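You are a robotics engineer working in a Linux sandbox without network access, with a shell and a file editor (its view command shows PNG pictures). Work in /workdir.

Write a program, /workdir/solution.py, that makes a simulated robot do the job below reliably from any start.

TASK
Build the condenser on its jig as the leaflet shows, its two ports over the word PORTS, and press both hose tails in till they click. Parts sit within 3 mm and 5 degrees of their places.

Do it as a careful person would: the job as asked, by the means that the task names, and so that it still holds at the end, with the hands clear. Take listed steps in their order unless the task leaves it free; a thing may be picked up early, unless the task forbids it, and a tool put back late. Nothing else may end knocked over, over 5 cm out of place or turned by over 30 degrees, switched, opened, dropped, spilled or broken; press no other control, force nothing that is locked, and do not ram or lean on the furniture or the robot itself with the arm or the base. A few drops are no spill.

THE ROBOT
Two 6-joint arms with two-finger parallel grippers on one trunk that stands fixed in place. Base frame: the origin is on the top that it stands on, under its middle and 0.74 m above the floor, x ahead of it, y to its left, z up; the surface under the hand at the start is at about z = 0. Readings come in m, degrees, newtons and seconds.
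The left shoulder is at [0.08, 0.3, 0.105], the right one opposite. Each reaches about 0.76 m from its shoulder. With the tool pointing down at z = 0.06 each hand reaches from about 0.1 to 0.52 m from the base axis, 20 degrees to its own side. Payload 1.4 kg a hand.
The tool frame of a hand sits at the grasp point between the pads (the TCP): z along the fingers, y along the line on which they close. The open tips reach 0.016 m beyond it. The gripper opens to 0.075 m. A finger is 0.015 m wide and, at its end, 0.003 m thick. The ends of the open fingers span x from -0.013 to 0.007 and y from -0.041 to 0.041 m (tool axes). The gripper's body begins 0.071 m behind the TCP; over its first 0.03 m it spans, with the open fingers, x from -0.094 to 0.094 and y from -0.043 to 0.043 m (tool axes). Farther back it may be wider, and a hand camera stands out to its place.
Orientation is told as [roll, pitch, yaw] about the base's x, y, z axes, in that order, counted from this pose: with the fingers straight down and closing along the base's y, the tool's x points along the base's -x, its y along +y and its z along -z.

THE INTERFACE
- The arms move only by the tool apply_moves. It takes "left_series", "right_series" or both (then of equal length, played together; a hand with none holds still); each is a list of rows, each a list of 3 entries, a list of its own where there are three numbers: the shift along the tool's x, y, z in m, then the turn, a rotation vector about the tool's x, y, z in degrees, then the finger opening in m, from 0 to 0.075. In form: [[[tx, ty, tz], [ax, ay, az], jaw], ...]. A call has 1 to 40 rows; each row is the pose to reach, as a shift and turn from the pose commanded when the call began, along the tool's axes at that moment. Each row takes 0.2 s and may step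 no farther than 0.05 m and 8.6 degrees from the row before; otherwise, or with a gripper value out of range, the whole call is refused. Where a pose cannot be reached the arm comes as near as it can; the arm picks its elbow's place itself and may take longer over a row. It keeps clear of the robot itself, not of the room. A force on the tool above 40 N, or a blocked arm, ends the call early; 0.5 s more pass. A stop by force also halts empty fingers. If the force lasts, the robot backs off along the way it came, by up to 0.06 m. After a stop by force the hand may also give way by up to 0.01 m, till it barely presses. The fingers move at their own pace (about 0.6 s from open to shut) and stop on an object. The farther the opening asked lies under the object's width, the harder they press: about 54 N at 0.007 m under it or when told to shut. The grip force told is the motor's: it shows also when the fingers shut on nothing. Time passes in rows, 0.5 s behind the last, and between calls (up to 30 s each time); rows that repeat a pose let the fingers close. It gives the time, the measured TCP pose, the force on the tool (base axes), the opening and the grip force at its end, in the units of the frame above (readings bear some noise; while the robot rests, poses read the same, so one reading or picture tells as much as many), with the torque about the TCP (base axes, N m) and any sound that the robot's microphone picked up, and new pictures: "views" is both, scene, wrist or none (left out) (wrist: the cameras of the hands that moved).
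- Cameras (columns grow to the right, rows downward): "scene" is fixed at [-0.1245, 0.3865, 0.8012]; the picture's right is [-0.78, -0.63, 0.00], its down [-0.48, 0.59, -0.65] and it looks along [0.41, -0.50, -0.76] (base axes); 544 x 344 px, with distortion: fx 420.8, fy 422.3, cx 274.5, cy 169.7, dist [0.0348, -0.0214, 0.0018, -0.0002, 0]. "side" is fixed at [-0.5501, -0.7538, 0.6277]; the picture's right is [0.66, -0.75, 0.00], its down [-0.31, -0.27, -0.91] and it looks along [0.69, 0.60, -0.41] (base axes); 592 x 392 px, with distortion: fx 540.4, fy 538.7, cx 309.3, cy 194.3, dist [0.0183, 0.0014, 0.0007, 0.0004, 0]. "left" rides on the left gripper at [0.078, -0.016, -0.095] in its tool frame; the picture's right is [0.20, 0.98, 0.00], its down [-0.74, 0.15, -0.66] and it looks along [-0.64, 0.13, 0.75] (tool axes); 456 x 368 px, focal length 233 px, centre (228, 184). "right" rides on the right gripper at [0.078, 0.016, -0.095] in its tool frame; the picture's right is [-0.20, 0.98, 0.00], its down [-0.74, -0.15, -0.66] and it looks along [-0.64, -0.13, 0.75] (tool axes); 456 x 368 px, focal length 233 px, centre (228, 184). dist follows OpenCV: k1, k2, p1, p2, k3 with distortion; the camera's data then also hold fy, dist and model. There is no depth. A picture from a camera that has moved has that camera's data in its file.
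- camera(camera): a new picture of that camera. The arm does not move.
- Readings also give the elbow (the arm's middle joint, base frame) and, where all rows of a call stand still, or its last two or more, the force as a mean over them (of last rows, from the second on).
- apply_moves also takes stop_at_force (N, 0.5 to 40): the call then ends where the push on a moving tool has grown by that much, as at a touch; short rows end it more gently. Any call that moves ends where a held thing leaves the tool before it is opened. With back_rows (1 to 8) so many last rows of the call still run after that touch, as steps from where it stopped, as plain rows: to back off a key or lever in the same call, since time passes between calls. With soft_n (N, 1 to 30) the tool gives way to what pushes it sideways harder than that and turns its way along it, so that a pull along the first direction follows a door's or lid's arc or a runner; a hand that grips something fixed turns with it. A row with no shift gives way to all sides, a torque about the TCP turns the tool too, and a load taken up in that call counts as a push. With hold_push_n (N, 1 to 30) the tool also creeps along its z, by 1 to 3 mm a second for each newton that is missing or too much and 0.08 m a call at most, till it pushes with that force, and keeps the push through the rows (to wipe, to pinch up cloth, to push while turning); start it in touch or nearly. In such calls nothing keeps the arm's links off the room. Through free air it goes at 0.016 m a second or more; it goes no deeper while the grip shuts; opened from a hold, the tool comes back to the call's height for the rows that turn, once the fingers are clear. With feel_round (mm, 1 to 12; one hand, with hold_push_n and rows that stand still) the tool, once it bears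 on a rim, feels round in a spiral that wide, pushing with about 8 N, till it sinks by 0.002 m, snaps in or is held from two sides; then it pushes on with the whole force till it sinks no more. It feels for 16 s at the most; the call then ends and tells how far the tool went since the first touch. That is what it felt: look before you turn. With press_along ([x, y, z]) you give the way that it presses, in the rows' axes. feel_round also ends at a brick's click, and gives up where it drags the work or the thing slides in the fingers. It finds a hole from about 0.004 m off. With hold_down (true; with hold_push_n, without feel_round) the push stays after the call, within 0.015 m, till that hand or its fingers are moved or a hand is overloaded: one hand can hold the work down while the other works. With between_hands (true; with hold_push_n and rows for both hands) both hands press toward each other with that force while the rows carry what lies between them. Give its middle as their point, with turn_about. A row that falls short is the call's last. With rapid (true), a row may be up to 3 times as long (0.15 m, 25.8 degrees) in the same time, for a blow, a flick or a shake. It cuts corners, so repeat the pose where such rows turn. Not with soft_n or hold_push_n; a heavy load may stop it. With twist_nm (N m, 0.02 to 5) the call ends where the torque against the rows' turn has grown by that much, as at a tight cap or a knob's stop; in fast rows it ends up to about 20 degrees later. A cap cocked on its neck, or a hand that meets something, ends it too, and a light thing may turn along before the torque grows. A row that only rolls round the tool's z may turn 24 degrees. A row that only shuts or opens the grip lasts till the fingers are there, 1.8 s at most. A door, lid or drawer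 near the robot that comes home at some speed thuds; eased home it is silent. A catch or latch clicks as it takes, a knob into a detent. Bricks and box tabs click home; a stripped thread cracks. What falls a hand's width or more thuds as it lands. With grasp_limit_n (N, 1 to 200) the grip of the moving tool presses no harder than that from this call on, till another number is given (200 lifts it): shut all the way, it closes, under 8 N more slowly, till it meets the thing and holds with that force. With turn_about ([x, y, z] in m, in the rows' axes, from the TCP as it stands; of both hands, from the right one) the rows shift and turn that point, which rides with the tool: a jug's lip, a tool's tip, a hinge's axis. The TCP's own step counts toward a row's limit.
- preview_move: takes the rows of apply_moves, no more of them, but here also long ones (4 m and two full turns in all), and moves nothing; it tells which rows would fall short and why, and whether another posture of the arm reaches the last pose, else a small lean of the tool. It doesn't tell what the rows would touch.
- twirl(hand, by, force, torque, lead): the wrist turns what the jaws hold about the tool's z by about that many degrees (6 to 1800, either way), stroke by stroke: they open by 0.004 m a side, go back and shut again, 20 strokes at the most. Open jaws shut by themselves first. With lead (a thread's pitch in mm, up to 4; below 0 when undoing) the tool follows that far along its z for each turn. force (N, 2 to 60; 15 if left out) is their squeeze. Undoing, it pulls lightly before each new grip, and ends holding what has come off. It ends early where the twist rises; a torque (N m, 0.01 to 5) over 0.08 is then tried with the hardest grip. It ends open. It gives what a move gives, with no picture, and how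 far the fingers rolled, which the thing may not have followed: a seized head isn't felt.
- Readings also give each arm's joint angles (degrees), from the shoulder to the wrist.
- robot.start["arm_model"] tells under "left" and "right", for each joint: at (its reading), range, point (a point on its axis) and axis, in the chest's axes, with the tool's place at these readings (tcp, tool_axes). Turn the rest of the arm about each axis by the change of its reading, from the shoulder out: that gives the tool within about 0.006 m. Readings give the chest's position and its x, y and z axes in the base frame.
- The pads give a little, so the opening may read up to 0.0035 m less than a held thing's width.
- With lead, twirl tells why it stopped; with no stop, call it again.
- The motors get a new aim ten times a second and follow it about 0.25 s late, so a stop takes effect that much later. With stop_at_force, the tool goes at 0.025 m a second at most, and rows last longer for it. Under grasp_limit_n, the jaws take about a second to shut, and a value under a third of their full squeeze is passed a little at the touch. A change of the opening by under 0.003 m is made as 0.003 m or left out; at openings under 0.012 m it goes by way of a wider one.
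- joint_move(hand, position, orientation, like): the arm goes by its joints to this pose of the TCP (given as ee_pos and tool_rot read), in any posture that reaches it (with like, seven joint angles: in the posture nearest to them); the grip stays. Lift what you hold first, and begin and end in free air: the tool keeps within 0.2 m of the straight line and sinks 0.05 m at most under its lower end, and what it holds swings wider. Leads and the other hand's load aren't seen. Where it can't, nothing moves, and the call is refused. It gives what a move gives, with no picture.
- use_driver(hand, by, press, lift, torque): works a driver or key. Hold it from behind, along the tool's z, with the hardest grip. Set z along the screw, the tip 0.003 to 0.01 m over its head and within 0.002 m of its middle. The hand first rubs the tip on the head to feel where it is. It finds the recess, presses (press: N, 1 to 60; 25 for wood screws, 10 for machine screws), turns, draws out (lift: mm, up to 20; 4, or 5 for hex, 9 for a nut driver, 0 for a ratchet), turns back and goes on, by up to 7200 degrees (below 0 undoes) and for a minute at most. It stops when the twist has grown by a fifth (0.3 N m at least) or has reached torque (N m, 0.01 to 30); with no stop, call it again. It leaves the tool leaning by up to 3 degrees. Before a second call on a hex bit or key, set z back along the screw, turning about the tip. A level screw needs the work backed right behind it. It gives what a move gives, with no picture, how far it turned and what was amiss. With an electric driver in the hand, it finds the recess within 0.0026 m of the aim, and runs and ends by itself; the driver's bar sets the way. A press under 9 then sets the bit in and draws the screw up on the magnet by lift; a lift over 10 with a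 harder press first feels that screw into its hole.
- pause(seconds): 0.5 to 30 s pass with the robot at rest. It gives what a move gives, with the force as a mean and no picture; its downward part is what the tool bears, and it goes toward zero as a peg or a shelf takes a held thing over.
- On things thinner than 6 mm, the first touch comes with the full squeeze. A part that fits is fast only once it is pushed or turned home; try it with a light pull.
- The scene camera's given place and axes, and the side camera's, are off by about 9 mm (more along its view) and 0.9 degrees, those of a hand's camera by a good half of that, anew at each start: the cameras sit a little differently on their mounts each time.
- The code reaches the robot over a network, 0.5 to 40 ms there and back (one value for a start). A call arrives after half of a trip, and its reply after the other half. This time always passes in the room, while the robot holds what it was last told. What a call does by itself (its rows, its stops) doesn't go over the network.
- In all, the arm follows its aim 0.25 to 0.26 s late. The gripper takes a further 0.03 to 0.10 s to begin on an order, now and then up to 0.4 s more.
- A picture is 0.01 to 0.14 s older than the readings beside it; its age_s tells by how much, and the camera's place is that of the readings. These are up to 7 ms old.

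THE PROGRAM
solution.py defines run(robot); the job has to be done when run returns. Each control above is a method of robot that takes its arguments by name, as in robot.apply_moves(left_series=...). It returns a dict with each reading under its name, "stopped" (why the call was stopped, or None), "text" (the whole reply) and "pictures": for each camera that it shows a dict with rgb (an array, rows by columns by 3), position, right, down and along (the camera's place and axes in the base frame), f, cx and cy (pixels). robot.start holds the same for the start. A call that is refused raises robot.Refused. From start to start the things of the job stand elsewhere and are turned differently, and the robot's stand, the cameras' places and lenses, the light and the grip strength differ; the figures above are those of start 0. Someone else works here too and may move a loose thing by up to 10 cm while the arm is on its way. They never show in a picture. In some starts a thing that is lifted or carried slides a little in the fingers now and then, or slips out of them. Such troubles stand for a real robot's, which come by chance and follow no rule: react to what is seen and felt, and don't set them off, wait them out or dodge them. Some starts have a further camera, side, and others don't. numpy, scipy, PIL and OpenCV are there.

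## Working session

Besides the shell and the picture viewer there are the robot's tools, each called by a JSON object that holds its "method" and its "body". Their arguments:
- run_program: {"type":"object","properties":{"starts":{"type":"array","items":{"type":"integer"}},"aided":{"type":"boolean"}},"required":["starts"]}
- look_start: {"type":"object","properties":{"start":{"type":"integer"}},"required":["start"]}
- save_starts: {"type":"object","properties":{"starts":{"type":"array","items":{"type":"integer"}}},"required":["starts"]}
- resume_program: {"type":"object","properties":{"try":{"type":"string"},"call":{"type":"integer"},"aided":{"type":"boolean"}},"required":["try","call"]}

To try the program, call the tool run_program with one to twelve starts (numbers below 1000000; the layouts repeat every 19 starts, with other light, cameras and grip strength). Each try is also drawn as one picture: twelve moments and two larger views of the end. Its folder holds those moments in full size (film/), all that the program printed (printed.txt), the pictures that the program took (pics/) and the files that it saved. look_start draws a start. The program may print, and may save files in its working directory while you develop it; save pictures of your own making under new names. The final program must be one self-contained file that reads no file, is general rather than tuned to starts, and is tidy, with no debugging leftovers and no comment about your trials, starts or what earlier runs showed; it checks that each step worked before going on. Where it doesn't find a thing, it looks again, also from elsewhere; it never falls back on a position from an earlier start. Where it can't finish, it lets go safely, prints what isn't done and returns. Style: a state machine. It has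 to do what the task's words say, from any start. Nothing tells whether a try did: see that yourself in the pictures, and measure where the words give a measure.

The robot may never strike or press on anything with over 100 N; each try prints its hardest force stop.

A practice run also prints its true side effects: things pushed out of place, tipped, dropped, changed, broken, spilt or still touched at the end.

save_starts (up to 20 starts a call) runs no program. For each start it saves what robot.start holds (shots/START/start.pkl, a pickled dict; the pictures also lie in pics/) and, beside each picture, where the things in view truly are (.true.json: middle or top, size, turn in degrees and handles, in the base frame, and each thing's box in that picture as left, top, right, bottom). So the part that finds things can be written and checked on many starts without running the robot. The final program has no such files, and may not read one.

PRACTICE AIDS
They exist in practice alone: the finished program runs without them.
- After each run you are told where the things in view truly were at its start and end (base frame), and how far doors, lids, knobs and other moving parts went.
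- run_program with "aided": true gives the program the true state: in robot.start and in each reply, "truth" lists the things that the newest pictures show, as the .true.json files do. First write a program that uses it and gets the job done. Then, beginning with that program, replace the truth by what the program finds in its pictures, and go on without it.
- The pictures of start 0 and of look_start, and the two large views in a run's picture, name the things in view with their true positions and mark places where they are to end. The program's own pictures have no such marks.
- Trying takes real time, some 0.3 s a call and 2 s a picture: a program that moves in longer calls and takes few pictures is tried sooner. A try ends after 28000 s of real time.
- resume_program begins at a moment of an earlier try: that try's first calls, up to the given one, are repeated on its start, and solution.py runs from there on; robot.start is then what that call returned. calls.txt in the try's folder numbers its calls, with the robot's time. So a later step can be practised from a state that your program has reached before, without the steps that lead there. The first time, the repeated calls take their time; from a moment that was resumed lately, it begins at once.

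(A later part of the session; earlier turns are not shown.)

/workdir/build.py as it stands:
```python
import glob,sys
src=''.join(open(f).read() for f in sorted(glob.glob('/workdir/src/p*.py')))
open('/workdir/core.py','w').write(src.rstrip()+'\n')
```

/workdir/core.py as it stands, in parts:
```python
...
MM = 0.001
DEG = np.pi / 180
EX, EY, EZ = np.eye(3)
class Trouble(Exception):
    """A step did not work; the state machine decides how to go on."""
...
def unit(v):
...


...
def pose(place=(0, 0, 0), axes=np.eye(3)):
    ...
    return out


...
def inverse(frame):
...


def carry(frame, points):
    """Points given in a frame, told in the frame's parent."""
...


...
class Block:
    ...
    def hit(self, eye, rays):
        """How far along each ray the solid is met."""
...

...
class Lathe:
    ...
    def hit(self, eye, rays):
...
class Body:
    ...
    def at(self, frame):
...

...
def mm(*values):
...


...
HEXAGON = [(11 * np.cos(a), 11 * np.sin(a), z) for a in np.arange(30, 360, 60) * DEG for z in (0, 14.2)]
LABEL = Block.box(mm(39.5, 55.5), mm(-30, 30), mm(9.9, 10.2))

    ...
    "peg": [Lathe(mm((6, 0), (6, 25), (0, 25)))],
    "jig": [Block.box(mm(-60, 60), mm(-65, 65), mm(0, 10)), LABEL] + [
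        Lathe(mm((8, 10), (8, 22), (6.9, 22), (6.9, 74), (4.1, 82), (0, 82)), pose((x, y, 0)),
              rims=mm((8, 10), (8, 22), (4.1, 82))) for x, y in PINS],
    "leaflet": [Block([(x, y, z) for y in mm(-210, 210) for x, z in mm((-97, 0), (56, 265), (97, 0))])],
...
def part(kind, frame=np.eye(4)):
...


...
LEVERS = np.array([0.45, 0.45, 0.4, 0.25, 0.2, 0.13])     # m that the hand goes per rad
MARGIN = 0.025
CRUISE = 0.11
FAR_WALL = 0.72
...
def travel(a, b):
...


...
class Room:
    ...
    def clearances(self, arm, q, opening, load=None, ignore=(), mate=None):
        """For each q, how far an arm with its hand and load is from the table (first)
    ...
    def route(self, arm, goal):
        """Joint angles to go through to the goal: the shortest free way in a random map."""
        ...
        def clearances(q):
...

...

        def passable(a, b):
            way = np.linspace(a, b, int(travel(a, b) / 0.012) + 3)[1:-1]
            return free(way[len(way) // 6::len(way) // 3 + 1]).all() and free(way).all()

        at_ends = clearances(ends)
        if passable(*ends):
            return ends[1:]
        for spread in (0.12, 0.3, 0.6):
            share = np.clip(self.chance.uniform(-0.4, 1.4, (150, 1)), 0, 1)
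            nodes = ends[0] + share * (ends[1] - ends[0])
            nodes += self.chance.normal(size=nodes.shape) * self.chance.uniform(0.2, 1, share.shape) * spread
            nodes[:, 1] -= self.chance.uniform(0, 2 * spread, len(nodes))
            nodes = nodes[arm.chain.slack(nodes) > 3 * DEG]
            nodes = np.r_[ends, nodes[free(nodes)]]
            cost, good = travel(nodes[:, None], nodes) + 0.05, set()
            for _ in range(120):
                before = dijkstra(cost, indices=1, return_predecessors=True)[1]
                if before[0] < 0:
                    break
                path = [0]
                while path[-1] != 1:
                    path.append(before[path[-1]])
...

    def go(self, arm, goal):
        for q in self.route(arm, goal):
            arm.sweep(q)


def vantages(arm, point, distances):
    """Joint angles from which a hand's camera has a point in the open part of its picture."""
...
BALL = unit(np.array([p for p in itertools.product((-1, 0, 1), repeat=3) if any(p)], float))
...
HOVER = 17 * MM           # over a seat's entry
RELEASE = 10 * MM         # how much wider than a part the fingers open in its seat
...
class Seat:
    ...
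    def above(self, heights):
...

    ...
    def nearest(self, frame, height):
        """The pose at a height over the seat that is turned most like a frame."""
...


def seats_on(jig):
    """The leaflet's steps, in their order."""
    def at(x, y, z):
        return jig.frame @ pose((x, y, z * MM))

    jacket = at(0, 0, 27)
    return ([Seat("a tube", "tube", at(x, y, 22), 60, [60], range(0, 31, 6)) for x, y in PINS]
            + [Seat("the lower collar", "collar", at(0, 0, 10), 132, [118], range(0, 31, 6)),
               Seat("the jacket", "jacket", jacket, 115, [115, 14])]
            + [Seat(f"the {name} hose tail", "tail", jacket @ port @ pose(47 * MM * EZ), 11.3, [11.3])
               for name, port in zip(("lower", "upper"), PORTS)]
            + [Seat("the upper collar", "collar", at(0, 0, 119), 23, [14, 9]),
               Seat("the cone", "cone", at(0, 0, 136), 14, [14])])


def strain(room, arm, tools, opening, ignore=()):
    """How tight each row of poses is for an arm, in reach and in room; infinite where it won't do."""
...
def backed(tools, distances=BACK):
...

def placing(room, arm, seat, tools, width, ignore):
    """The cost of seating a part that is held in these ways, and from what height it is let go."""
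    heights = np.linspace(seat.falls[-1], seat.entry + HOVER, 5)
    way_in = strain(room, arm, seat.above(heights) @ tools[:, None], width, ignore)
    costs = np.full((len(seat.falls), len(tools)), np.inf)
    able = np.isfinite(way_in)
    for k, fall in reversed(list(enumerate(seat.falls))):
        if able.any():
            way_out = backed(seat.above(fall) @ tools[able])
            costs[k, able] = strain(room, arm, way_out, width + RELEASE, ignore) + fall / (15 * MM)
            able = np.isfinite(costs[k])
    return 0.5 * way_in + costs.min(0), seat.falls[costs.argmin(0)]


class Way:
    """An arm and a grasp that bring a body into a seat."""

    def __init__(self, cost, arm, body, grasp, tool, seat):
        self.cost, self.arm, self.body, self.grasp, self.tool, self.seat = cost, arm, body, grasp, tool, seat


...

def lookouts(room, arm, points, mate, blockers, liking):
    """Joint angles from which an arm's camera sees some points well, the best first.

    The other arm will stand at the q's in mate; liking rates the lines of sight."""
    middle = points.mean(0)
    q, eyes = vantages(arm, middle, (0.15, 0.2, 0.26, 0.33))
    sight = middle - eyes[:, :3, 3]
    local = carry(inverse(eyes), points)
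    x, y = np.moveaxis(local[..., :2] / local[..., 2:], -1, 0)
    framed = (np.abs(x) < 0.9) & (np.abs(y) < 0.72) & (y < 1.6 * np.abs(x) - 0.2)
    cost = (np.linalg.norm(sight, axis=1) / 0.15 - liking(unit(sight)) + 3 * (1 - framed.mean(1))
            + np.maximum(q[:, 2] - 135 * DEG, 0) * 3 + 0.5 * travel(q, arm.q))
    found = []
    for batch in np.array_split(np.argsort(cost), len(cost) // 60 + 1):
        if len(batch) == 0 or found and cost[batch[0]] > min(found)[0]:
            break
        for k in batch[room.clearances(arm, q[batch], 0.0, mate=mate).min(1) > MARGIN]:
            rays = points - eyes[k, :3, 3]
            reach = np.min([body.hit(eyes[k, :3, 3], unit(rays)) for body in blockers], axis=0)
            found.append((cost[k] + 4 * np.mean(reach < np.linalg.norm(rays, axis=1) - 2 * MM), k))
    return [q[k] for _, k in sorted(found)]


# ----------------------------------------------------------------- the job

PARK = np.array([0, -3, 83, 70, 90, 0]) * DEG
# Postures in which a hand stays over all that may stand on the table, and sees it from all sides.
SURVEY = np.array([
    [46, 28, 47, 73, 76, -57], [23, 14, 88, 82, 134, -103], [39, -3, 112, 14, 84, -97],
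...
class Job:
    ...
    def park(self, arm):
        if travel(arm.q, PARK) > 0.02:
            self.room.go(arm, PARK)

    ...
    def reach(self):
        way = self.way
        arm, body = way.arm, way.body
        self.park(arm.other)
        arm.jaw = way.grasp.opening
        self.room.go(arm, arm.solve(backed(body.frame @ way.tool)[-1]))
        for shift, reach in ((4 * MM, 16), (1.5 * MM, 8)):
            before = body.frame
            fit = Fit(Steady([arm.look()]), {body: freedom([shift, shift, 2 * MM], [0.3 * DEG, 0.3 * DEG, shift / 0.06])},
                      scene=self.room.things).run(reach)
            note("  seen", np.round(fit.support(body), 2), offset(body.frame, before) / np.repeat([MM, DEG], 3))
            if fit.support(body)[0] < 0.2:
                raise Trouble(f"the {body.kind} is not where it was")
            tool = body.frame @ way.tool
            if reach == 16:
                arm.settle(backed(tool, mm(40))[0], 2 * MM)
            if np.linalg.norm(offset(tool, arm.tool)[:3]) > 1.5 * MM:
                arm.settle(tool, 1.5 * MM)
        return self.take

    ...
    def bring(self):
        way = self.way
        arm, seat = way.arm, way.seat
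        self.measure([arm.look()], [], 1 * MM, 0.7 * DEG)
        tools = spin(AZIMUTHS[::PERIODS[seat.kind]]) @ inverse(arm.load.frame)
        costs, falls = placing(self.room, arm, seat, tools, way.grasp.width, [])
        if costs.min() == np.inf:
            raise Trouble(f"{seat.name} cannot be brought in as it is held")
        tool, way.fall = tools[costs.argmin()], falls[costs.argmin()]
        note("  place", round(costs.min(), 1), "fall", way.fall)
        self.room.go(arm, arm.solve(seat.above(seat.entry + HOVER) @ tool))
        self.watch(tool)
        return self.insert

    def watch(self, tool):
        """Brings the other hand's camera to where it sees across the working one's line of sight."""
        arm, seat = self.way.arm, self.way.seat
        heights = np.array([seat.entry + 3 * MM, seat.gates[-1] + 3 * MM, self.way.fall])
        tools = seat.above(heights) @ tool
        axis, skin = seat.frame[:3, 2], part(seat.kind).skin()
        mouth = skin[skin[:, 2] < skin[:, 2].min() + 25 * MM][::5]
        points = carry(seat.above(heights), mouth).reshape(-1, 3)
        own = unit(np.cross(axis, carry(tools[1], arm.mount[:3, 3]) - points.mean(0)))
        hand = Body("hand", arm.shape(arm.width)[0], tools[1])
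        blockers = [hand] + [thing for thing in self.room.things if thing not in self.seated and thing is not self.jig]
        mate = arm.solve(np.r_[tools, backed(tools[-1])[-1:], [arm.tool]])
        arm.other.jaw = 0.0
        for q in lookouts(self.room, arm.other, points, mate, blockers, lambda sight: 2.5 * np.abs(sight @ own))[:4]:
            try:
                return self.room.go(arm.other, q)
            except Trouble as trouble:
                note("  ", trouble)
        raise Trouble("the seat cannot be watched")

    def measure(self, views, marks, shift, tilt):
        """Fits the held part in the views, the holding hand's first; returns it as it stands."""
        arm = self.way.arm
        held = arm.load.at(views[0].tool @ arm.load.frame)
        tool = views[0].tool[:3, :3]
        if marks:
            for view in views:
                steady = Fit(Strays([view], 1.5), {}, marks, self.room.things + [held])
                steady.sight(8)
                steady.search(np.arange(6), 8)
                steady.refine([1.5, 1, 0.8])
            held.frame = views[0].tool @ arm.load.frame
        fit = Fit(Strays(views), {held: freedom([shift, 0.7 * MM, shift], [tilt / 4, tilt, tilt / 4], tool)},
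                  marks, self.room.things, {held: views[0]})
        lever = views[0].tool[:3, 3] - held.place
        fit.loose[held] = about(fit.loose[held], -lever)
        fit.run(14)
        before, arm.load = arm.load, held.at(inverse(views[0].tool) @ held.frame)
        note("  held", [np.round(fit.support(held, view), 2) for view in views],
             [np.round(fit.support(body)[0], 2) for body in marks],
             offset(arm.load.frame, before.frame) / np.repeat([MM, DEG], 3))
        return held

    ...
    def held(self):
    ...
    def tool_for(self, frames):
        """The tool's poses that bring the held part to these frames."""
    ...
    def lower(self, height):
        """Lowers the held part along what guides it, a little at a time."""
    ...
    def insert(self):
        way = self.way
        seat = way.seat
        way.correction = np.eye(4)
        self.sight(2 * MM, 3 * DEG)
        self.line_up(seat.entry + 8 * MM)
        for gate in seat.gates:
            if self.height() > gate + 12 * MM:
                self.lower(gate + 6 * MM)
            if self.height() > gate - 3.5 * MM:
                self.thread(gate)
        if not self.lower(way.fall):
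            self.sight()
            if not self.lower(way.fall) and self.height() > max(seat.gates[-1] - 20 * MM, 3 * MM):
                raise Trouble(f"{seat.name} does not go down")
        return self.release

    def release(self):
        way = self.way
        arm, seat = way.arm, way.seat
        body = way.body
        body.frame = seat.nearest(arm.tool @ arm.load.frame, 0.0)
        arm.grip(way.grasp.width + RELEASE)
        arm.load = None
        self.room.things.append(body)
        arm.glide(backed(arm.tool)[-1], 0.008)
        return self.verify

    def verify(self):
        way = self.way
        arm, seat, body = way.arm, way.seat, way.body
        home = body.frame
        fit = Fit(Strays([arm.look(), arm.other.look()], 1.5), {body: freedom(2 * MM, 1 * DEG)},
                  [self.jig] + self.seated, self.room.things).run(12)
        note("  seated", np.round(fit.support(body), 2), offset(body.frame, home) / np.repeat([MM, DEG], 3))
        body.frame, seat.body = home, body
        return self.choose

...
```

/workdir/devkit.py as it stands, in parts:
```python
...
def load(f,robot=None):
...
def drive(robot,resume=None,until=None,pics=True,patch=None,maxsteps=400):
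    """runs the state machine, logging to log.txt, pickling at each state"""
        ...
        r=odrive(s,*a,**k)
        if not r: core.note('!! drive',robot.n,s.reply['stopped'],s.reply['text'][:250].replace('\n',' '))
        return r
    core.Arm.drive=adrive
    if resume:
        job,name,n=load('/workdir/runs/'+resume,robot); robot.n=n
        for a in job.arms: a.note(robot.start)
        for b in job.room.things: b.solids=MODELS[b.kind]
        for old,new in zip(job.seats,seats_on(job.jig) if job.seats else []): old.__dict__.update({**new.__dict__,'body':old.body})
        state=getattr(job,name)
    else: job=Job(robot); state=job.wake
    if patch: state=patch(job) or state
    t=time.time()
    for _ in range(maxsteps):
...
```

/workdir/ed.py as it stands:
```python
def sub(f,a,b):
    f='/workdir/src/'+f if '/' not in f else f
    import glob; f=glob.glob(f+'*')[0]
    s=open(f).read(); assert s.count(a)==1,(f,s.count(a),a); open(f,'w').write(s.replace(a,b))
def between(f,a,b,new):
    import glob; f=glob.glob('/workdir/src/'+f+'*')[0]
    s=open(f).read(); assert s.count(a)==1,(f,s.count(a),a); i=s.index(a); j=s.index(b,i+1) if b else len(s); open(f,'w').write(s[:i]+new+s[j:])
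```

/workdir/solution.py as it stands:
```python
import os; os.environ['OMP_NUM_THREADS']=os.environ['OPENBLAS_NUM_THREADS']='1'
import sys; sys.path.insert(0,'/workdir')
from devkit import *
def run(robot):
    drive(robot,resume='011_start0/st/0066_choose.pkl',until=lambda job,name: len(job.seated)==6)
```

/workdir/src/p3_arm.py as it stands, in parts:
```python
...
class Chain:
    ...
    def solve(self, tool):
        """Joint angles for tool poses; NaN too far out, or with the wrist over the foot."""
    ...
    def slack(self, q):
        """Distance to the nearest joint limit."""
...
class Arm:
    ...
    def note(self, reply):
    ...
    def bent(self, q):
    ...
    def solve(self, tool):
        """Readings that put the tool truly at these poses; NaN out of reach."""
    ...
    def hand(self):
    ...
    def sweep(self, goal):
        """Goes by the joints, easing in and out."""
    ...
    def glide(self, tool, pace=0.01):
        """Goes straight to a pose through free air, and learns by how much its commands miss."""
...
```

View /workdir/v/a.png

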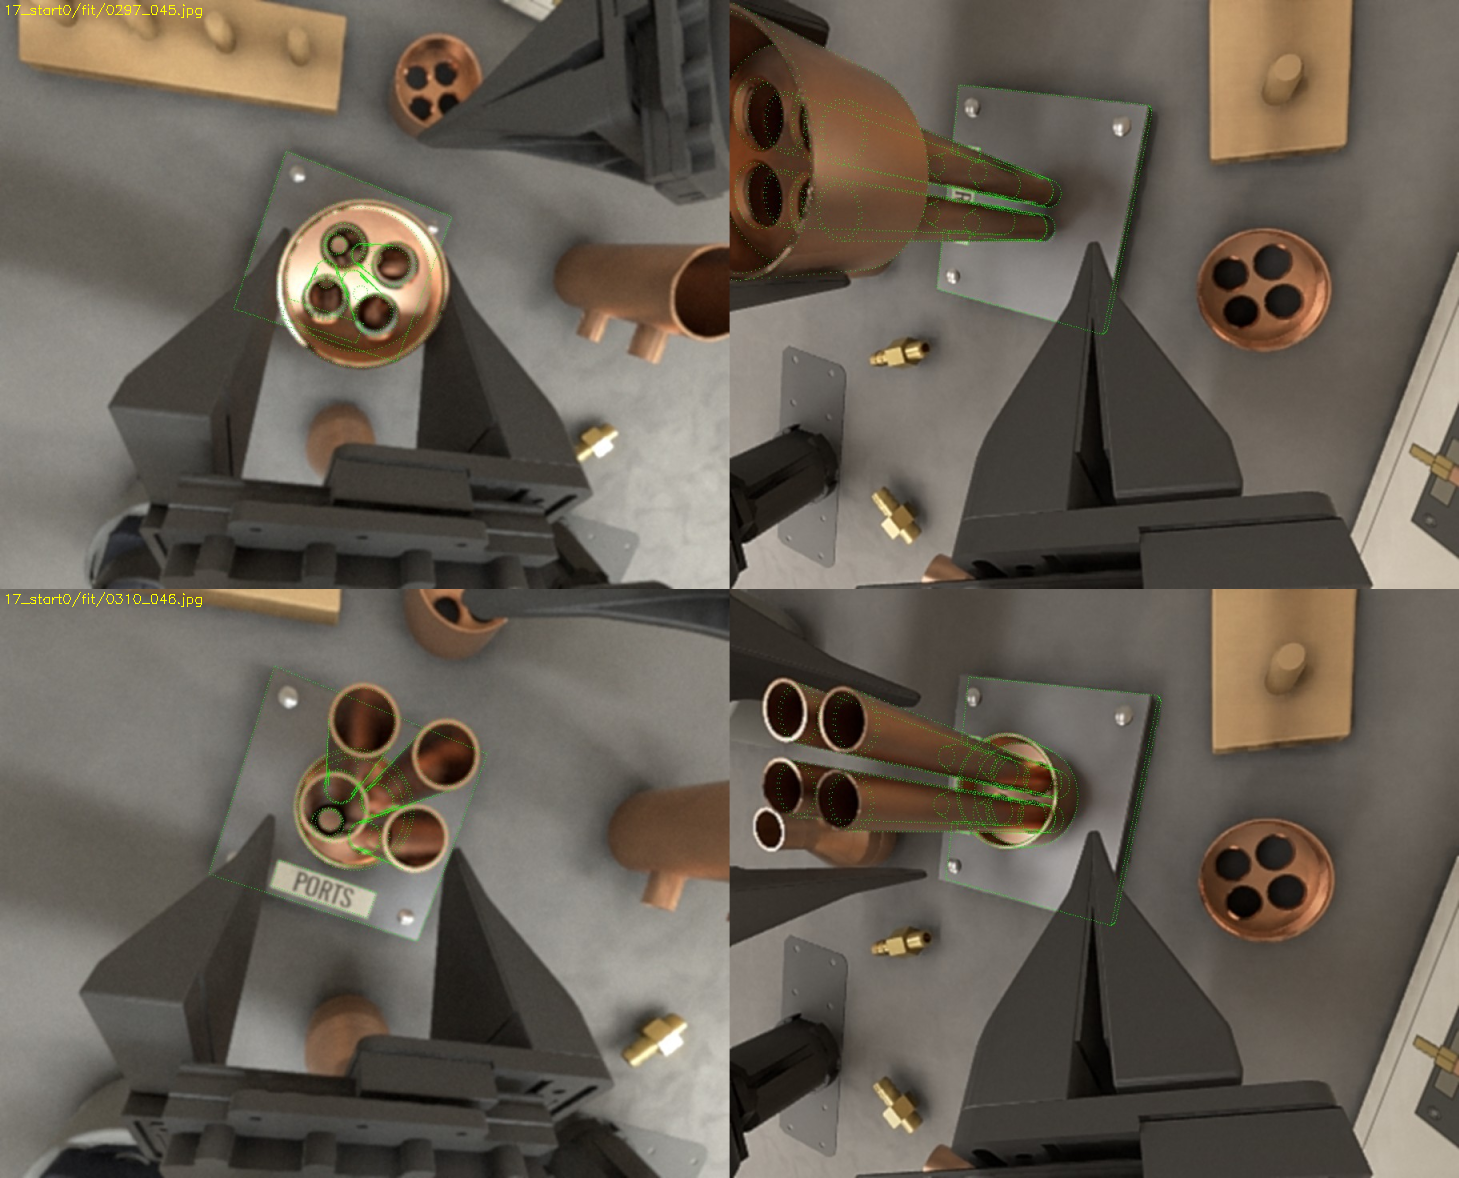

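```bash
cd /workdir; python3 - <<'E'
from ed import *
sub('p2','mm(9.9, 10.2)','mm(11.4, 11.7)')
sub('p2','mm(-65, 65), mm(0, 10))','mm(-65, 65), mm(0, 11.5))')
sub('p2','mm((8, 10), (8, 22), (6.9','mm((8, 12), (8, 22), (6.9')
sub('p2','mm((8, 10), (8, 22), (4.1','mm((8, 12), (8, 22), (4.1')
sub('p8','jacket = at(0, 0, 27)','jacket = at(0, 0, 29)')
sub('p8','at(0, 0, 10), 132, [118]','at(0, 0, 12), 130, [116]')
sub('p8','jacket, 115, [115, 14]','jacket, 113, [113, 14]')
sub('p8','at(0, 0, 119), 23, [14, 9]','at(0, 0, 121), 21, [14, 7]')
sub('p8','at(0, 0, 136), 14','at(0, 0, 138), 14')
sub('p4','''    def go(self, arm, goal):
''','''    def withdraw(self, arm):
        """Draws a hand straight out of a tight place, by the way that leaves most room."""
        tool, lengths = arm.tool, np.arange(0, 0.16, 0.008)
        directions = np.r_[BALL[BALL[:, 2] >= 0], tool[:3, :3].T, -tool[:3, :3].T]
        tools = pose(directions[:, None] * lengths[:, None]) @ tool
        q = arm.solve(tools)
        able = np.logical_and.accumulate(arm.chain.slack(q) > 1 * DEG, axis=1)
        able[:, 0] = True
        found = self.clearances(arm, q[able], max(arm.jaw, arm.width), arm.load, mate=arm.other.q)
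        room, squeeze = np.zeros(able.shape), np.full(able.shape, np.inf)
        room[able] = np.minimum(found.min(1), MARGIN)
        squeeze[able] = np.maximum(np.minimum(found[0], 8 * MM) - found, 0).max(1)
        score = room - 3 * np.maximum.accumulate(squeeze, axis=1) - 0.04 * lengths
        best = np.unravel_index(score.argmax(), score.shape)
        note("  withdraw", directions[best[0]], lengths[best[1]] / MM, room[best] / MM)
        if best[1]:
            arm.glide(tools[best])

    def go(self, arm, goal):
''')
between('p8','def placing(','class Way','''def placing(room, arm, seat, tools, width, ignore):
    """The cost of seating a part that is held in these ways, and from what height it is let go."""
    heights = np.linspace(seat.falls[-1], seat.entry + HOVER, 5)[1:]
    way_in = strain(room, arm, seat.above(heights) @ tools[:, None], width + RELEASE, ignore)
    costs = np.full((len(seat.falls), len(tools)), np.inf)
    able = np.isfinite(way_in)
    for k, fall in reversed(list(enumerate(seat.falls))):
        if able.any():
            lowest = seat.above(fall) @ tools[able, None]
            costs[k, able] = strain(room, arm, lowest, width + RELEASE, ignore) + fall / (15 * MM)
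            able = np.isfinite(costs[k])
    return 0.5 * way_in + costs.min(0), seat.falls[costs.argmin(0)]


''')
between('p8','def lookouts(',None,'''def lookouts(room, arm, points, mate, blockers, liking):
    """Joint angles from which an arm's camera sees some points well, the best first.

    The other arm will stand at the q's in mate; liking rates the lines of sight."""
    middle = points.mean(0)
    q, eyes = vantages(arm, middle, (0.14, 0.19, 0.25, 0.32))
    q, eyes = np.r_[q, [arm.q]], np.r_[eyes, [arm.tool @ arm.mount]]
    sight = middle - eyes[:, :3, 3]
    local = carry(inverse(eyes), points)
    x, y = np.moveaxis(local[..., :2] / np.maximum(local[..., 2:], 1 * MM), -1, 0)
    framed = (np.abs(x) < 0.85) & (np.abs(y) < 0.68) & (y < 1.6 * np.abs(x) - 0.2)
    cost = (np.linalg.norm(sight, axis=1) / 0.15 - liking(unit(sight)) + 6 * (1 - framed.mean(1))
            + np.maximum(q[:, 2] - 135 * DEG, 0) * 3 + 0.5 * travel(q, arm.q))
    cost[-1] -= 0.3
    found = []
    for batch in np.array_split(np.argsort(cost), len(cost) // 60 + 1):
        if found and cost[batch[0]] > min(found)[0]:
            break
        for k in batch[room.clearances(arm, q[batch], 0.0, mate=mate).min(1) > MARGIN - 5 * MM]:
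            rays = points - eyes[k, :3, 3]
            reach = np.min([body.hit(eyes[k, :3, 3], unit(rays)) for body in blockers], axis=0)
            found.append((cost[k] + 4 * np.mean(reach < np.linalg.norm(rays, axis=1) - 2 * MM), k))
    return [q[k] for _, k in sorted(found)]
''')
between('p9','    def watch(self','    def measure(self','''    def watch(self, high, low):
        """Brings the free hand's camera to where it sees the part's leading end between two
        heights over its seat, from the side and across the working camera's line of sight."""
        arm, seat = self.way.arm, self.way.seat
        axis, skin = seat.frame[:3, 2], part(seat.kind).skin()
        points = carry(seat.above(np.array([high, low])), skin[skin[:, 2] < skin[:, 2].min() + 25 * MM][::5])
        points = np.concatenate(points)
        tools = arm.tool[None]
        if arm.load:
            tools = self.tool_for(seat.nearest(self.held(), np.array([low, high, self.way.fall, seat.entry + HOVER])))
        own = unit(np.cross(axis, carry(tools[0], arm.mount[:3, 3]) - points.mean(0)))
        blockers = [arm.hand().at(tools[0])] + [thing for thing in self.room.things
                                                if thing not in self.seated + [self.jig, self.way.body]]
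        arm.other.jaw = 0.0
        for q in lookouts(self.room, arm.other, points, np.r_[arm.solve(tools), [arm.q]], blockers,
                          lambda sight: 1.5 * np.abs(sight @ own) - 1.5 * np.abs(sight @ axis))[:4]:
            try:
                return self.room.go(arm.other, q)
            except Trouble as trouble:
                note("  ", trouble)
        raise Trouble("the seat cannot be watched")

''')
sub('p9','''        self.watch(tool)
''','')
sub('p9','''        way.correction = np.eye(4)
        self.sight(2 * MM, 3 * DEG)''','''        way.correction = np.eye(4)
        self.watch(seat.entry + HOVER, seat.gates[0] - 10 * MM)
        self.sight(2 * MM, 3 * DEG)''')
sub('p9','''                self.lower(gate + 6 * MM)
''','''                self.lower(gate + 6 * MM)
                self.watch(gate + 6 * MM, gate - 10 * MM)
''')
sub('p9','''        arm.glide(backed(arm.tool)[-1], 0.008)
''','''        self.room.withdraw(arm)
''')
sub('p9','''        home = body.frame
''','''        home = body.frame
        self.watch(way.fall, 0.0)
''')
sub('p4','''        for q in self.route(arm, goal):
            arm.sweep(q)''','''        if travel(arm.q, goal) > 0.01:
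            for q in self.route(arm, goal):
                arm.sweep(q)''')
sub('p9','''        if travel(arm.q, PARK) > 0.02:
            self.room.go(arm, PARK)''','''        self.room.go(arm, PARK)''')
sub('/workdir/devkit.py','''old.__dict__.update({**new.__dict__,'body':old.body})
''','''
            old.__dict__.update({**new.__dict__,'body':old.body})
            if old.body and old.kind!='tail': old.body.frame[2,3]=old.frame[2,3]
''')
E
python3 build.py; python3 -c "import devkit; print('ok')"; cat > dev_run.py <<'E'
import sys
# usage: dev_run.py RESUME|- UNTIL-expression [patch body]
r=None if sys.argv[1]=='-' else sys.argv[1]
patch=sys.argv[3] if len(sys.argv)>3 else 'pass'
open('/workdir/solution.py','w').write(f'''import os; os.environ['OMP_NUM_THREADS']=os.environ['OPENBLAS_NUM_THREADS']='1'
import sys; sys.path.insert(0,'/workdir')
from devkit import *
def patch(job):
    {patch}
def run(robot):
    drive(robot,resume={r!r},until=lambda job,name: {sys.argv[2]},patch=patch)
''')
E
python3 dev_run.py 017_start0/st/0306_release.pkl "len(job.seated)==6 and name=='insert'"
```

```text
ok
```

{"method": "resume_program", "body": {"try": "017_start0", "call": 306}}

```text
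start 0: the program ran to its end; ended at 591 s after 9 calls; force stops 0; side effects: none; picture: runs/018_start0/film.png
truly, at the start (base frame, m): vapour tube middle [0.326, 0.166, 0.076], turned -77.0 degrees; vapour tube middle [0.337, 0.119, 0.076], turned -77.0 degrees; vapour tube middle [0.348, 0.072, 0.076], turned -77.0 degrees; vapour tube middle [0.359, 0.026, 0.076], turned -77.0 degrees; drilled collar middle [0.373, -0.068, 0.016], turned 119.0 degrees; drilled collar middle [0.098, 0.101, 0.016], turned -172.0 degrees; water jacket middle [0.286, -0.241, 0.053], turned -86.0 degrees; copper cone middle [0.106, -0.096, 0.033], turned 105.0 degrees; brass hose tail middle [0.154, -0.169, 0.01], turned 27.0 degrees; brass hose tail middle [0.165, -0.301, 0.01], turned -33.0 degrees; peg board middle [0.342, 0.096, 0.021], turned -77.0 degrees; leaflet middle [0.551, -0.027, 0.133], turned -90.0 degrees
truly, at the end (base frame, m): vapour tube middle [0.23, -0.039, 0.082], turned -11.0 degrees; vapour tube middle [0.25, -0.04, 0.082], turned -85.0 degrees; vapour tube middle [0.25, -0.06, 0.082], turned -147.0 degrees; vapour tube middle [0.23, -0.06, 0.082], turned -79.0 degrees; drilled collar middle [0.373, -0.068, 0.016], turned 119.0 degrees; drilled collar middle [0.24, -0.05, 0.028], turned -1.0 degrees; water jacket middle [0.286, -0.241, 0.053], turned -86.0 degrees; copper cone middle [0.106, -0.096, 0.033], turned 105.0 degrees; brass hose tail middle [0.154, -0.169, 0.01], turned 27.0 degrees; brass hose tail middle [0.165, -0.301, 0.01], turned -33.0 degrees; leaflet middle [0.551, -0.027, 0.133], turned -90.0 degrees; peg board middle [0.342, 0.095, 0.021], turned -76.0 degrees
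calls 315 seated 5 wall 42
```

```bash
cd /workdir; cut -c1-150 runs/018_start0/log.txt | head -120
```

```text
> release 306 0
  withdraw [0 0 1] 136 25
> verify 308 6
  seated [0.51 190] [-0.28 0.81 -0.49 -0.73 -0.23 0]
> choose 314 26
the jacket right (80 40) 1
> reach 314 28
Traceback (most recent call last):
  File "/workdir/devkit.py", line 108, in drive
    try: state=job.step(state) if hasattr(job,'step') else state()
                                                           ~~~~~^^
  File "/workdir/core.py", line 1540, in reach
    self.room.go(arm, arm.solve(backed(body.frame @ way.tool)[-1]))
    ~~~~~~~~~~~~^^^^^^^^^^^^^^^^^^^^^^^^^^^^^^^^^^^^^^^^^^^^^^^^^^^
  File "/workdir/core.py", line 726, in go
    for q in self.route(arm, goal):
             ~~~~~~~~~~^^^^^^^^^^^
  File "/workdir/core.py", line 704, in route
    raise Trouble(f"the {arm.side} arm has no free way")
core.Trouble: the right arm has no free way
```

```bash
cd /workdir; cat > t24.py <<'E'
from devkit import *
job,n,_=load(sys.argv[1]); w=job.way; a=w.arm; room=job.room
g=a.solve(backed(w.body.frame@w.tool)[-1])
print(np.degrees(a.q),np.degrees(g),np.degrees(a.other.q))
print(['table','balls','wall','self','outreach','mate','f','f','pole','pole']+[t.kind for t in room.things])
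print(room.clearances(a,np.array([a.q,g]),a.jaw,mate=a.other.q)*1000)
print(a.tool[:3,3],(w.body.frame@w.tool))
E
python3 t24.py runs/018_start0/st/0315_end.pkl
```

```text
[  9.16  23.38  99.79  67.6   38.59 -91.61] [ 21.24 -41.57 138.84  44.05 100.49  14.21] [ 0.22 -2.53 82.21 70.13 89.7  -0.5 ]
['table', 'balls', 'wall', 'self', 'outreach', 'mate', 'f', 'f', 'pole', 'pole', 'leaflet', 'board', 'jacket', 'cone', 'collar', 'tail', 'tail', 'jig', 'peg', 'peg', 'peg', 'peg', 'tube', 'tube', 'tube', 'tube', 'collar']
[[ 33.06 115.11 273.06 183.43 328.87 410.78 219.28 333.63 206.32 236.32  35.31 130.52  10.98 132.34  35.97  96.09  96.09  35.33 154.6  202.12 249.23 296.19 117.22 103.17 119.8  132.19  96.68]
 [102.82 103.23 409.19  31.19 121.66 424.97  22.23 383.87 199.87 229.87 211.22 157.6   15.37 118.97 129.18  84.21 107.29  97.45 211.74 253.63 297.33 342.17 114.66 113.28 133.83 135.15 118.41]]
[ 0.37 -0.16  0.05] [[-0.77 -0.03  0.64  0.3 ]
 [-0.02  1.    0.02 -0.25]
 [-0.64  0.   -0.77  0.08]
 [ 0.    0.    0.    1.  ]]
```

```bash
cd /workdir; python3 - <<'E'
from ed import *
sub('p4','''        for spread in (0.12, 0.3, 0.6):
''','''        tools = arm.base @ arm.chain.tool(arm.bent(ends))
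        steps = np.outer(mm(30, 60, 100, 150), EZ)[:, None]
        exits = np.r_[arm.solve(pose(steps) @ tools), arm.solve(tools @ pose(-steps)), [[PARK, PARK]]].reshape(-1, 6)
        for spread in (0.12, 0.3, 0.6, 0.2, 0.4):
''')
sub('p4','''            nodes = nodes[arm.chain.slack(nodes) > 3 * DEG]
''','''            nodes = np.r_[exits, nodes]
            nodes = nodes[arm.chain.slack(nodes) > 3 * DEG]
''')
sub('p9','''PARK = np.array([0, -3, 83, 70, 90, 0]) * DEG
''','')
sub('p4','''MARGIN = 0.025
''','''PARK = np.array([0, -3, 83, 70, 90, 0]) * DEG
MARGIN = 0.025
''')
sub('p9','''        self.park(arm.other)
        arm.jaw = way.grasp.opening
''','''        self.park(arm.other)
        if self.room.clearances(arm, arm.q[None], way.grasp.opening).min() < MARGIN:
            self.park(arm)
        arm.jaw = way.grasp.opening
''')
E
python3 build.py; python3 -c "import devkit; print('ok')"; python3 dev_run.py 018_start0/st/0314_reach.pkl "len(job.seated)==6 and name=='insert'"
```

```text
ok
```

{"method": "resume_program", "body": {"try": "018_start0", "call": 314}}

```text
start 0: the program ran to its end; ended at 595 s after 3 calls; force stops 0; side effects: none; picture: runs/019_start0/film.png
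truly, at the start (base frame, m): vapour tube middle [0.326, 0.166, 0.076], turned -77.0 degrees; vapour tube middle [0.337, 0.119, 0.076], turned -77.0 degrees; vapour tube middle [0.348, 0.072, 0.076], turned -77.0 degrees; vapour tube middle [0.359, 0.026, 0.076], turned -77.0 degrees; drilled collar middle [0.373, -0.068, 0.016], turned 119.0 degrees; drilled collar middle [0.098, 0.101, 0.016], turned -172.0 degrees; water jacket middle [0.286, -0.241, 0.053], turned -86.0 degrees; copper cone middle [0.106, -0.096, 0.033], turned 105.0 degrees; brass hose tail middle [0.154, -0.169, 0.01], turned 27.0 degrees; brass hose tail middle [0.165, -0.301, 0.01], turned -33.0 degrees; peg board middle [0.342, 0.096, 0.021], turned -77.0 degrees; leaflet middle [0.551, -0.027, 0.133], turned -90.0 degrees
truly, at the end (base frame, m): vapour tube middle [0.23, -0.039, 0.082], turned -11.0 degrees; vapour tube middle [0.25, -0.04, 0.082], turned -85.0 degrees; vapour tube middle [0.25, -0.06, 0.082], turned -147.0 degrees; vapour tube middle [0.23, -0.06, 0.082], turned -79.0 degrees; drilled collar middle [0.373, -0.068, 0.016], turned 119.0 degrees; drilled collar middle [0.24, -0.05, 0.028], turned -1.0 degrees; water jacket middle [0.286, -0.241, 0.053], turned -86.0 degrees; copper cone middle [0.106, -0.096, 0.033], turned 105.0 degrees; brass hose tail middle [0.154, -0.169, 0.01], turned 27.0 degrees; brass hose tail middle [0.165, -0.301, 0.01], turned -33.0 degrees; peg board middle [0.342, 0.095, 0.021], turned -76.0 degrees; leaflet middle [0.551, -0.027, 0.133], turned -90.0 degrees
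calls 317 seated 5 wall 23
```

```bash
cd /workdir; cut -c1-150 runs/019_start0/log.txt | head -120
```

```text
> reach 314 0
Traceback (most recent call last):
  File "/workdir/devkit.py", line 108, in drive
    try: state=job.step(state) if hasattr(job,'step') else state()
                                                           ~~~~~^^
  File "/workdir/core.py", line 1546, in reach
    self.room.go(arm, arm.solve(backed(body.frame @ way.tool)[-1]))
    ~~~~~~~~~~~~^^^^^^^^^^^^^^^^^^^^^^^^^^^^^^^^^^^^^^^^^^^^^^^^^^^
  File "/workdir/core.py", line 731, in go
    for q in self.route(arm, goal):
             ~~~~~~~~~~^^^^^^^^^^^
  File "/workdir/core.py", line 709, in route
    raise Trouble(f"the {arm.side} arm has no free way")
core.Trouble: the right arm has no free way
```

```bash
cd /workdir; cat >> t24.py <<'E'
for s in np.linspace(0,1,11):
    q=a.q+(g-a.q)*s; c=room.clearances(a,q[None],a.jaw,mate=a.other.q)[0]*1000; print(s,c[:8],c[8:].min())
E
python3 t24.py runs/019_start0/st/0317_end.pkl
```

```text
[-0.27 -2.49 83.96 69.25 89.02 -0.67] [ 21.24 -41.57 138.84  44.05 100.49  14.21] [ 0.26 -2.36 82.   70.37 89.73 -0.46]
['table', 'balls', 'wall', 'self', 'outreach', 'mate', 'f', 'f', 'pole', 'pole', 'leaflet', 'board', 'jacket', 'cone', 'collar', 'tail', 'tail', 'jig', 'peg', 'peg', 'peg', 'peg', 'tube', 'tube', 'tube', 'tube', 'collar']
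[[217.47 120.39 278.87 121.55 258.08 487.07 153.64 443.56 201.73 229.85 169.82 246.16 118.48 143.61 193.48 101.37 101.37 135.07 258.76 305.39 352.38 399.61 207.37 197.37 215.4  225.66 217.93]
 [102.82 103.23 409.19  31.19 121.66 424.78  22.23 383.87 199.87 229.87 211.22 157.6   15.37 118.97 129.18  84.21 107.29  97.45 211.74 253.63 297.33 342.17 114.66 113.28 133.83 135.15 118.41]]
[ 0.38 -0.31  0.23] [[-0.77 -0.03  0.64  0.3 ]
 [-0.02  1.    0.02 -0.25]
 [-0.64  0.   -0.77  0.08]
 [ 0.    0.    0.    1.  ]]
0.0 [217.47 120.39 278.87 121.55 258.08 487.07 153.64 443.56] 101.36506996672586
0.1 [210.9  120.01 292.2  120.97 243.74 475.38 144.9  433.69] 100.98326174010765
0.2 [203.17 119.31 305.9  116.51 229.34 464.94 134.88 424.46] 100.28790740382544
0.30000000000000004 [194.28 118.31 319.82 112.48 214.97 456.19 123.57 416.03] 95.05732307931598
0.4 [184.28 117.   333.52 108.27 200.7  449.21 111.03 408.63] 84.96720839778345
0.5 [173.18 115.39 346.93  97.21 186.63 442.54  97.29 402.24] 73.78359335221472
0.6000000000000001 [161.03 113.5  360.17  86.67 172.81 436.16  82.39 396.84] 55.03383085455417
0.7000000000000001 [147.87 111.32 373.13  77.08 159.34 431.32  62.13 392.36] 41.87296468896852
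0.8 [133.75 108.88 385.69  63.43 146.28 427.49  45.88 388.75] 27.748641328396065
0.9 [118.71 106.18 397.74  46.54 133.7  425.29  29.74 385.95] 12.730802979806693
1.0 [102.82 103.23 409.19  31.19 121.66 424.78  22.23 383.87] 15.365570483954382
```

```bash
cd /workdir; python3 - <<'E'
from ed import *
between('p4','    def route(self','    def withdraw(self','''    def route(self, arm, goal):
        """Joint angles to go through to the goal: the shortest free way in a random map.

        The way may be as tight as its ends while it is near them; where none is
        found, the margin is cut down."""
        ends = np.array([arm.q, goal])

        def clearances(q):
            found = self.clearances(arm, q, max(arm.jaw, arm.width), arm.load, mate=arm.other.q)
            return np.c_[found, found[:, 0] - self.cruise + MARGIN]

        def free(q, care):
            eased = at_ends - 2 * MM / care + 0.15 * care ** 2 * travel(q[:, None], ends)[..., None]
            return np.all(clearances(q) >= np.minimum(eased.min(1), care * MARGIN), axis=1)

        def passable(a, b, care):
            way = np.linspace(a, b, int(travel(a, b) / 0.012) + 3)[1:-1]
            return free(way[len(way) // 6::len(way) // 3 + 1], care).all() and free(way, care).all()

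        at_ends = clearances(ends)
        tools = arm.base @ arm.chain.tool(arm.bent(ends))
        steps = np.outer(mm(30, 60, 100, 150), EZ)[:, None]
        exits = np.r_[arm.solve(pose(steps) @ tools), arm.solve(tools @ pose(-steps)), [[PARK, PARK]]].reshape(-1, 6)
        for care, spread in ((1, 0.15), (0.8, 0.35), (0.65, 0.15), (0.55, 0.6), (0.45, 0.25)):
            if passable(*ends, care):
                return ends[1:]
            share = np.clip(self.chance.uniform(-0.4, 1.4, (150, 1)), 0, 1)
            nodes = ends[0] + share * (ends[1] - ends[0])
            nodes += self.chance.normal(size=nodes.shape) * self.chance.uniform(0.2, 1, share.shape) * spread
            nodes[:, 1] -= self.chance.uniform(0, 2 * spread, len(nodes))
            nodes = np.r_[exits, nodes]
            nodes = nodes[arm.chain.slack(nodes) > 3 * DEG]
            nodes = np.r_[ends, nodes[free(nodes, care)]]
            cost, good = travel(nodes[:, None], nodes) + 0.05, set()
            for _ in range(100):
                before = dijkstra(cost, indices=1, return_predecessors=True)[1]
                if before[0] < 0:
                    break
                path = [0]
                while path[-1] != 1:
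                    path.append(before[path[-1]])
                for leg in zip(path, path[1:]):
                    if leg not in good and not passable(*nodes[list(leg)], care):
                        cost[leg] = cost[leg[::-1]] = 0
                        break
                    good.add(leg)
                else:
                    note("  route", care, len(path))
                    return nodes[path[1:]]
        raise Trouble(f"the {arm.side} arm has no free way")

''')
E
python3 build.py; python3 -c "import devkit; print('ok')"
```

```text
ok
```

{"method": "resume_program", "body": {"try": "018_start0", "call": 314}}

```text
start 0: the program ran to its end; ended at 603 s after 6 calls; force stops 0; side effects: none; picture: runs/020_start0/film.png
truly, at the start (base frame, m): vapour tube middle [0.326, 0.166, 0.076], turned -77.0 degrees; vapour tube middle [0.337, 0.119, 0.076], turned -77.0 degrees; vapour tube middle [0.348, 0.072, 0.076], turned -77.0 degrees; vapour tube middle [0.359, 0.026, 0.076], turned -77.0 degrees; drilled collar middle [0.373, -0.068, 0.016], turned 119.0 degrees; drilled collar middle [0.098, 0.101, 0.016], turned -172.0 degrees; water jacket middle [0.286, -0.241, 0.053], turned -86.0 degrees; copper cone middle [0.106, -0.096, 0.033], turned 105.0 degrees; brass hose tail middle [0.154, -0.169, 0.01], turned 27.0 degrees; brass hose tail middle [0.165, -0.301, 0.01], turned -33.0 degrees; peg board middle [0.342, 0.096, 0.021], turned -77.0 degrees; leaflet middle [0.551, -0.027, 0.133], turned -90.0 degrees
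truly, at the end (base frame, m): vapour tube middle [0.23, -0.039, 0.082], turned -11.0 degrees; vapour tube middle [0.25, -0.04, 0.082], turned -85.0 degrees; vapour tube middle [0.25, -0.06, 0.082], turned -147.0 degrees; vapour tube middle [0.23, -0.06, 0.082], turned -79.0 degrees; drilled collar middle [0.373, -0.068, 0.016], turned 119.0 degrees; drilled collar middle [0.24, -0.05, 0.028], turned -1.0 degrees; water jacket middle [0.351, -0.23, 0.053], turned -89.0 degrees; copper cone middle [0.106, -0.096, 0.033], turned 105.0 degrees; brass hose tail middle [0.154, -0.169, 0.01], turned 27.0 degrees; brass hose tail middle [0.165, -0.301, 0.01], turned -33.0 degrees; peg board middle [0.342, 0.095, 0.021], turned -76.0 degrees; leaflet middle [0.551, -0.027, 0.133], turned -90.0 degrees
calls 320 seated 5 wall 22
```

```bash
cd /workdir; cut -c1-150 runs/020_start0/log.txt | head -120
```

```text
> reach 314 0
  route 1 3
  route 0.8 3
  seen [0.16 377] [-0.26 -1.19 4.35 -0.04 0.05 -7.44]
Traceback (most recent call last):
  File "/workdir/devkit.py", line 108, in drive
    try: state=job.step(state) if hasattr(job,'step') else state()
                                                           ~~~~~^^
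  File "/workdir/core.py", line 1557, in reach
    raise Trouble(f"the {body.kind} is not where it was")
core.Trouble: the jacket is not where it was
```

```bash
cd /workdir; ls runs/020_start0/fit runs/020_start0/film; cat runs/020_start0/calls.txt | tail -7 | cut -c1-200
```

```text
runs/020_start0/film:
00_580s.png
01_580s.png
02_580s.png
03_580s.png
04_580s.png
05_580s.png
06_603s.png
07_603s.png
08_603s.png
09_603s.png
10_603s.png
11_603s.png

runs/020_start0/fit:
0320_001.jpg
0320_001.pkl
314 580.8 s apply_moves
315 588.9 s apply_moves
316 590.6 s apply_moves
317 595.9 s apply_moves
318 600.7 s apply_moves
319 601.8 s apply_moves
320 602.6 s apply_moves
```

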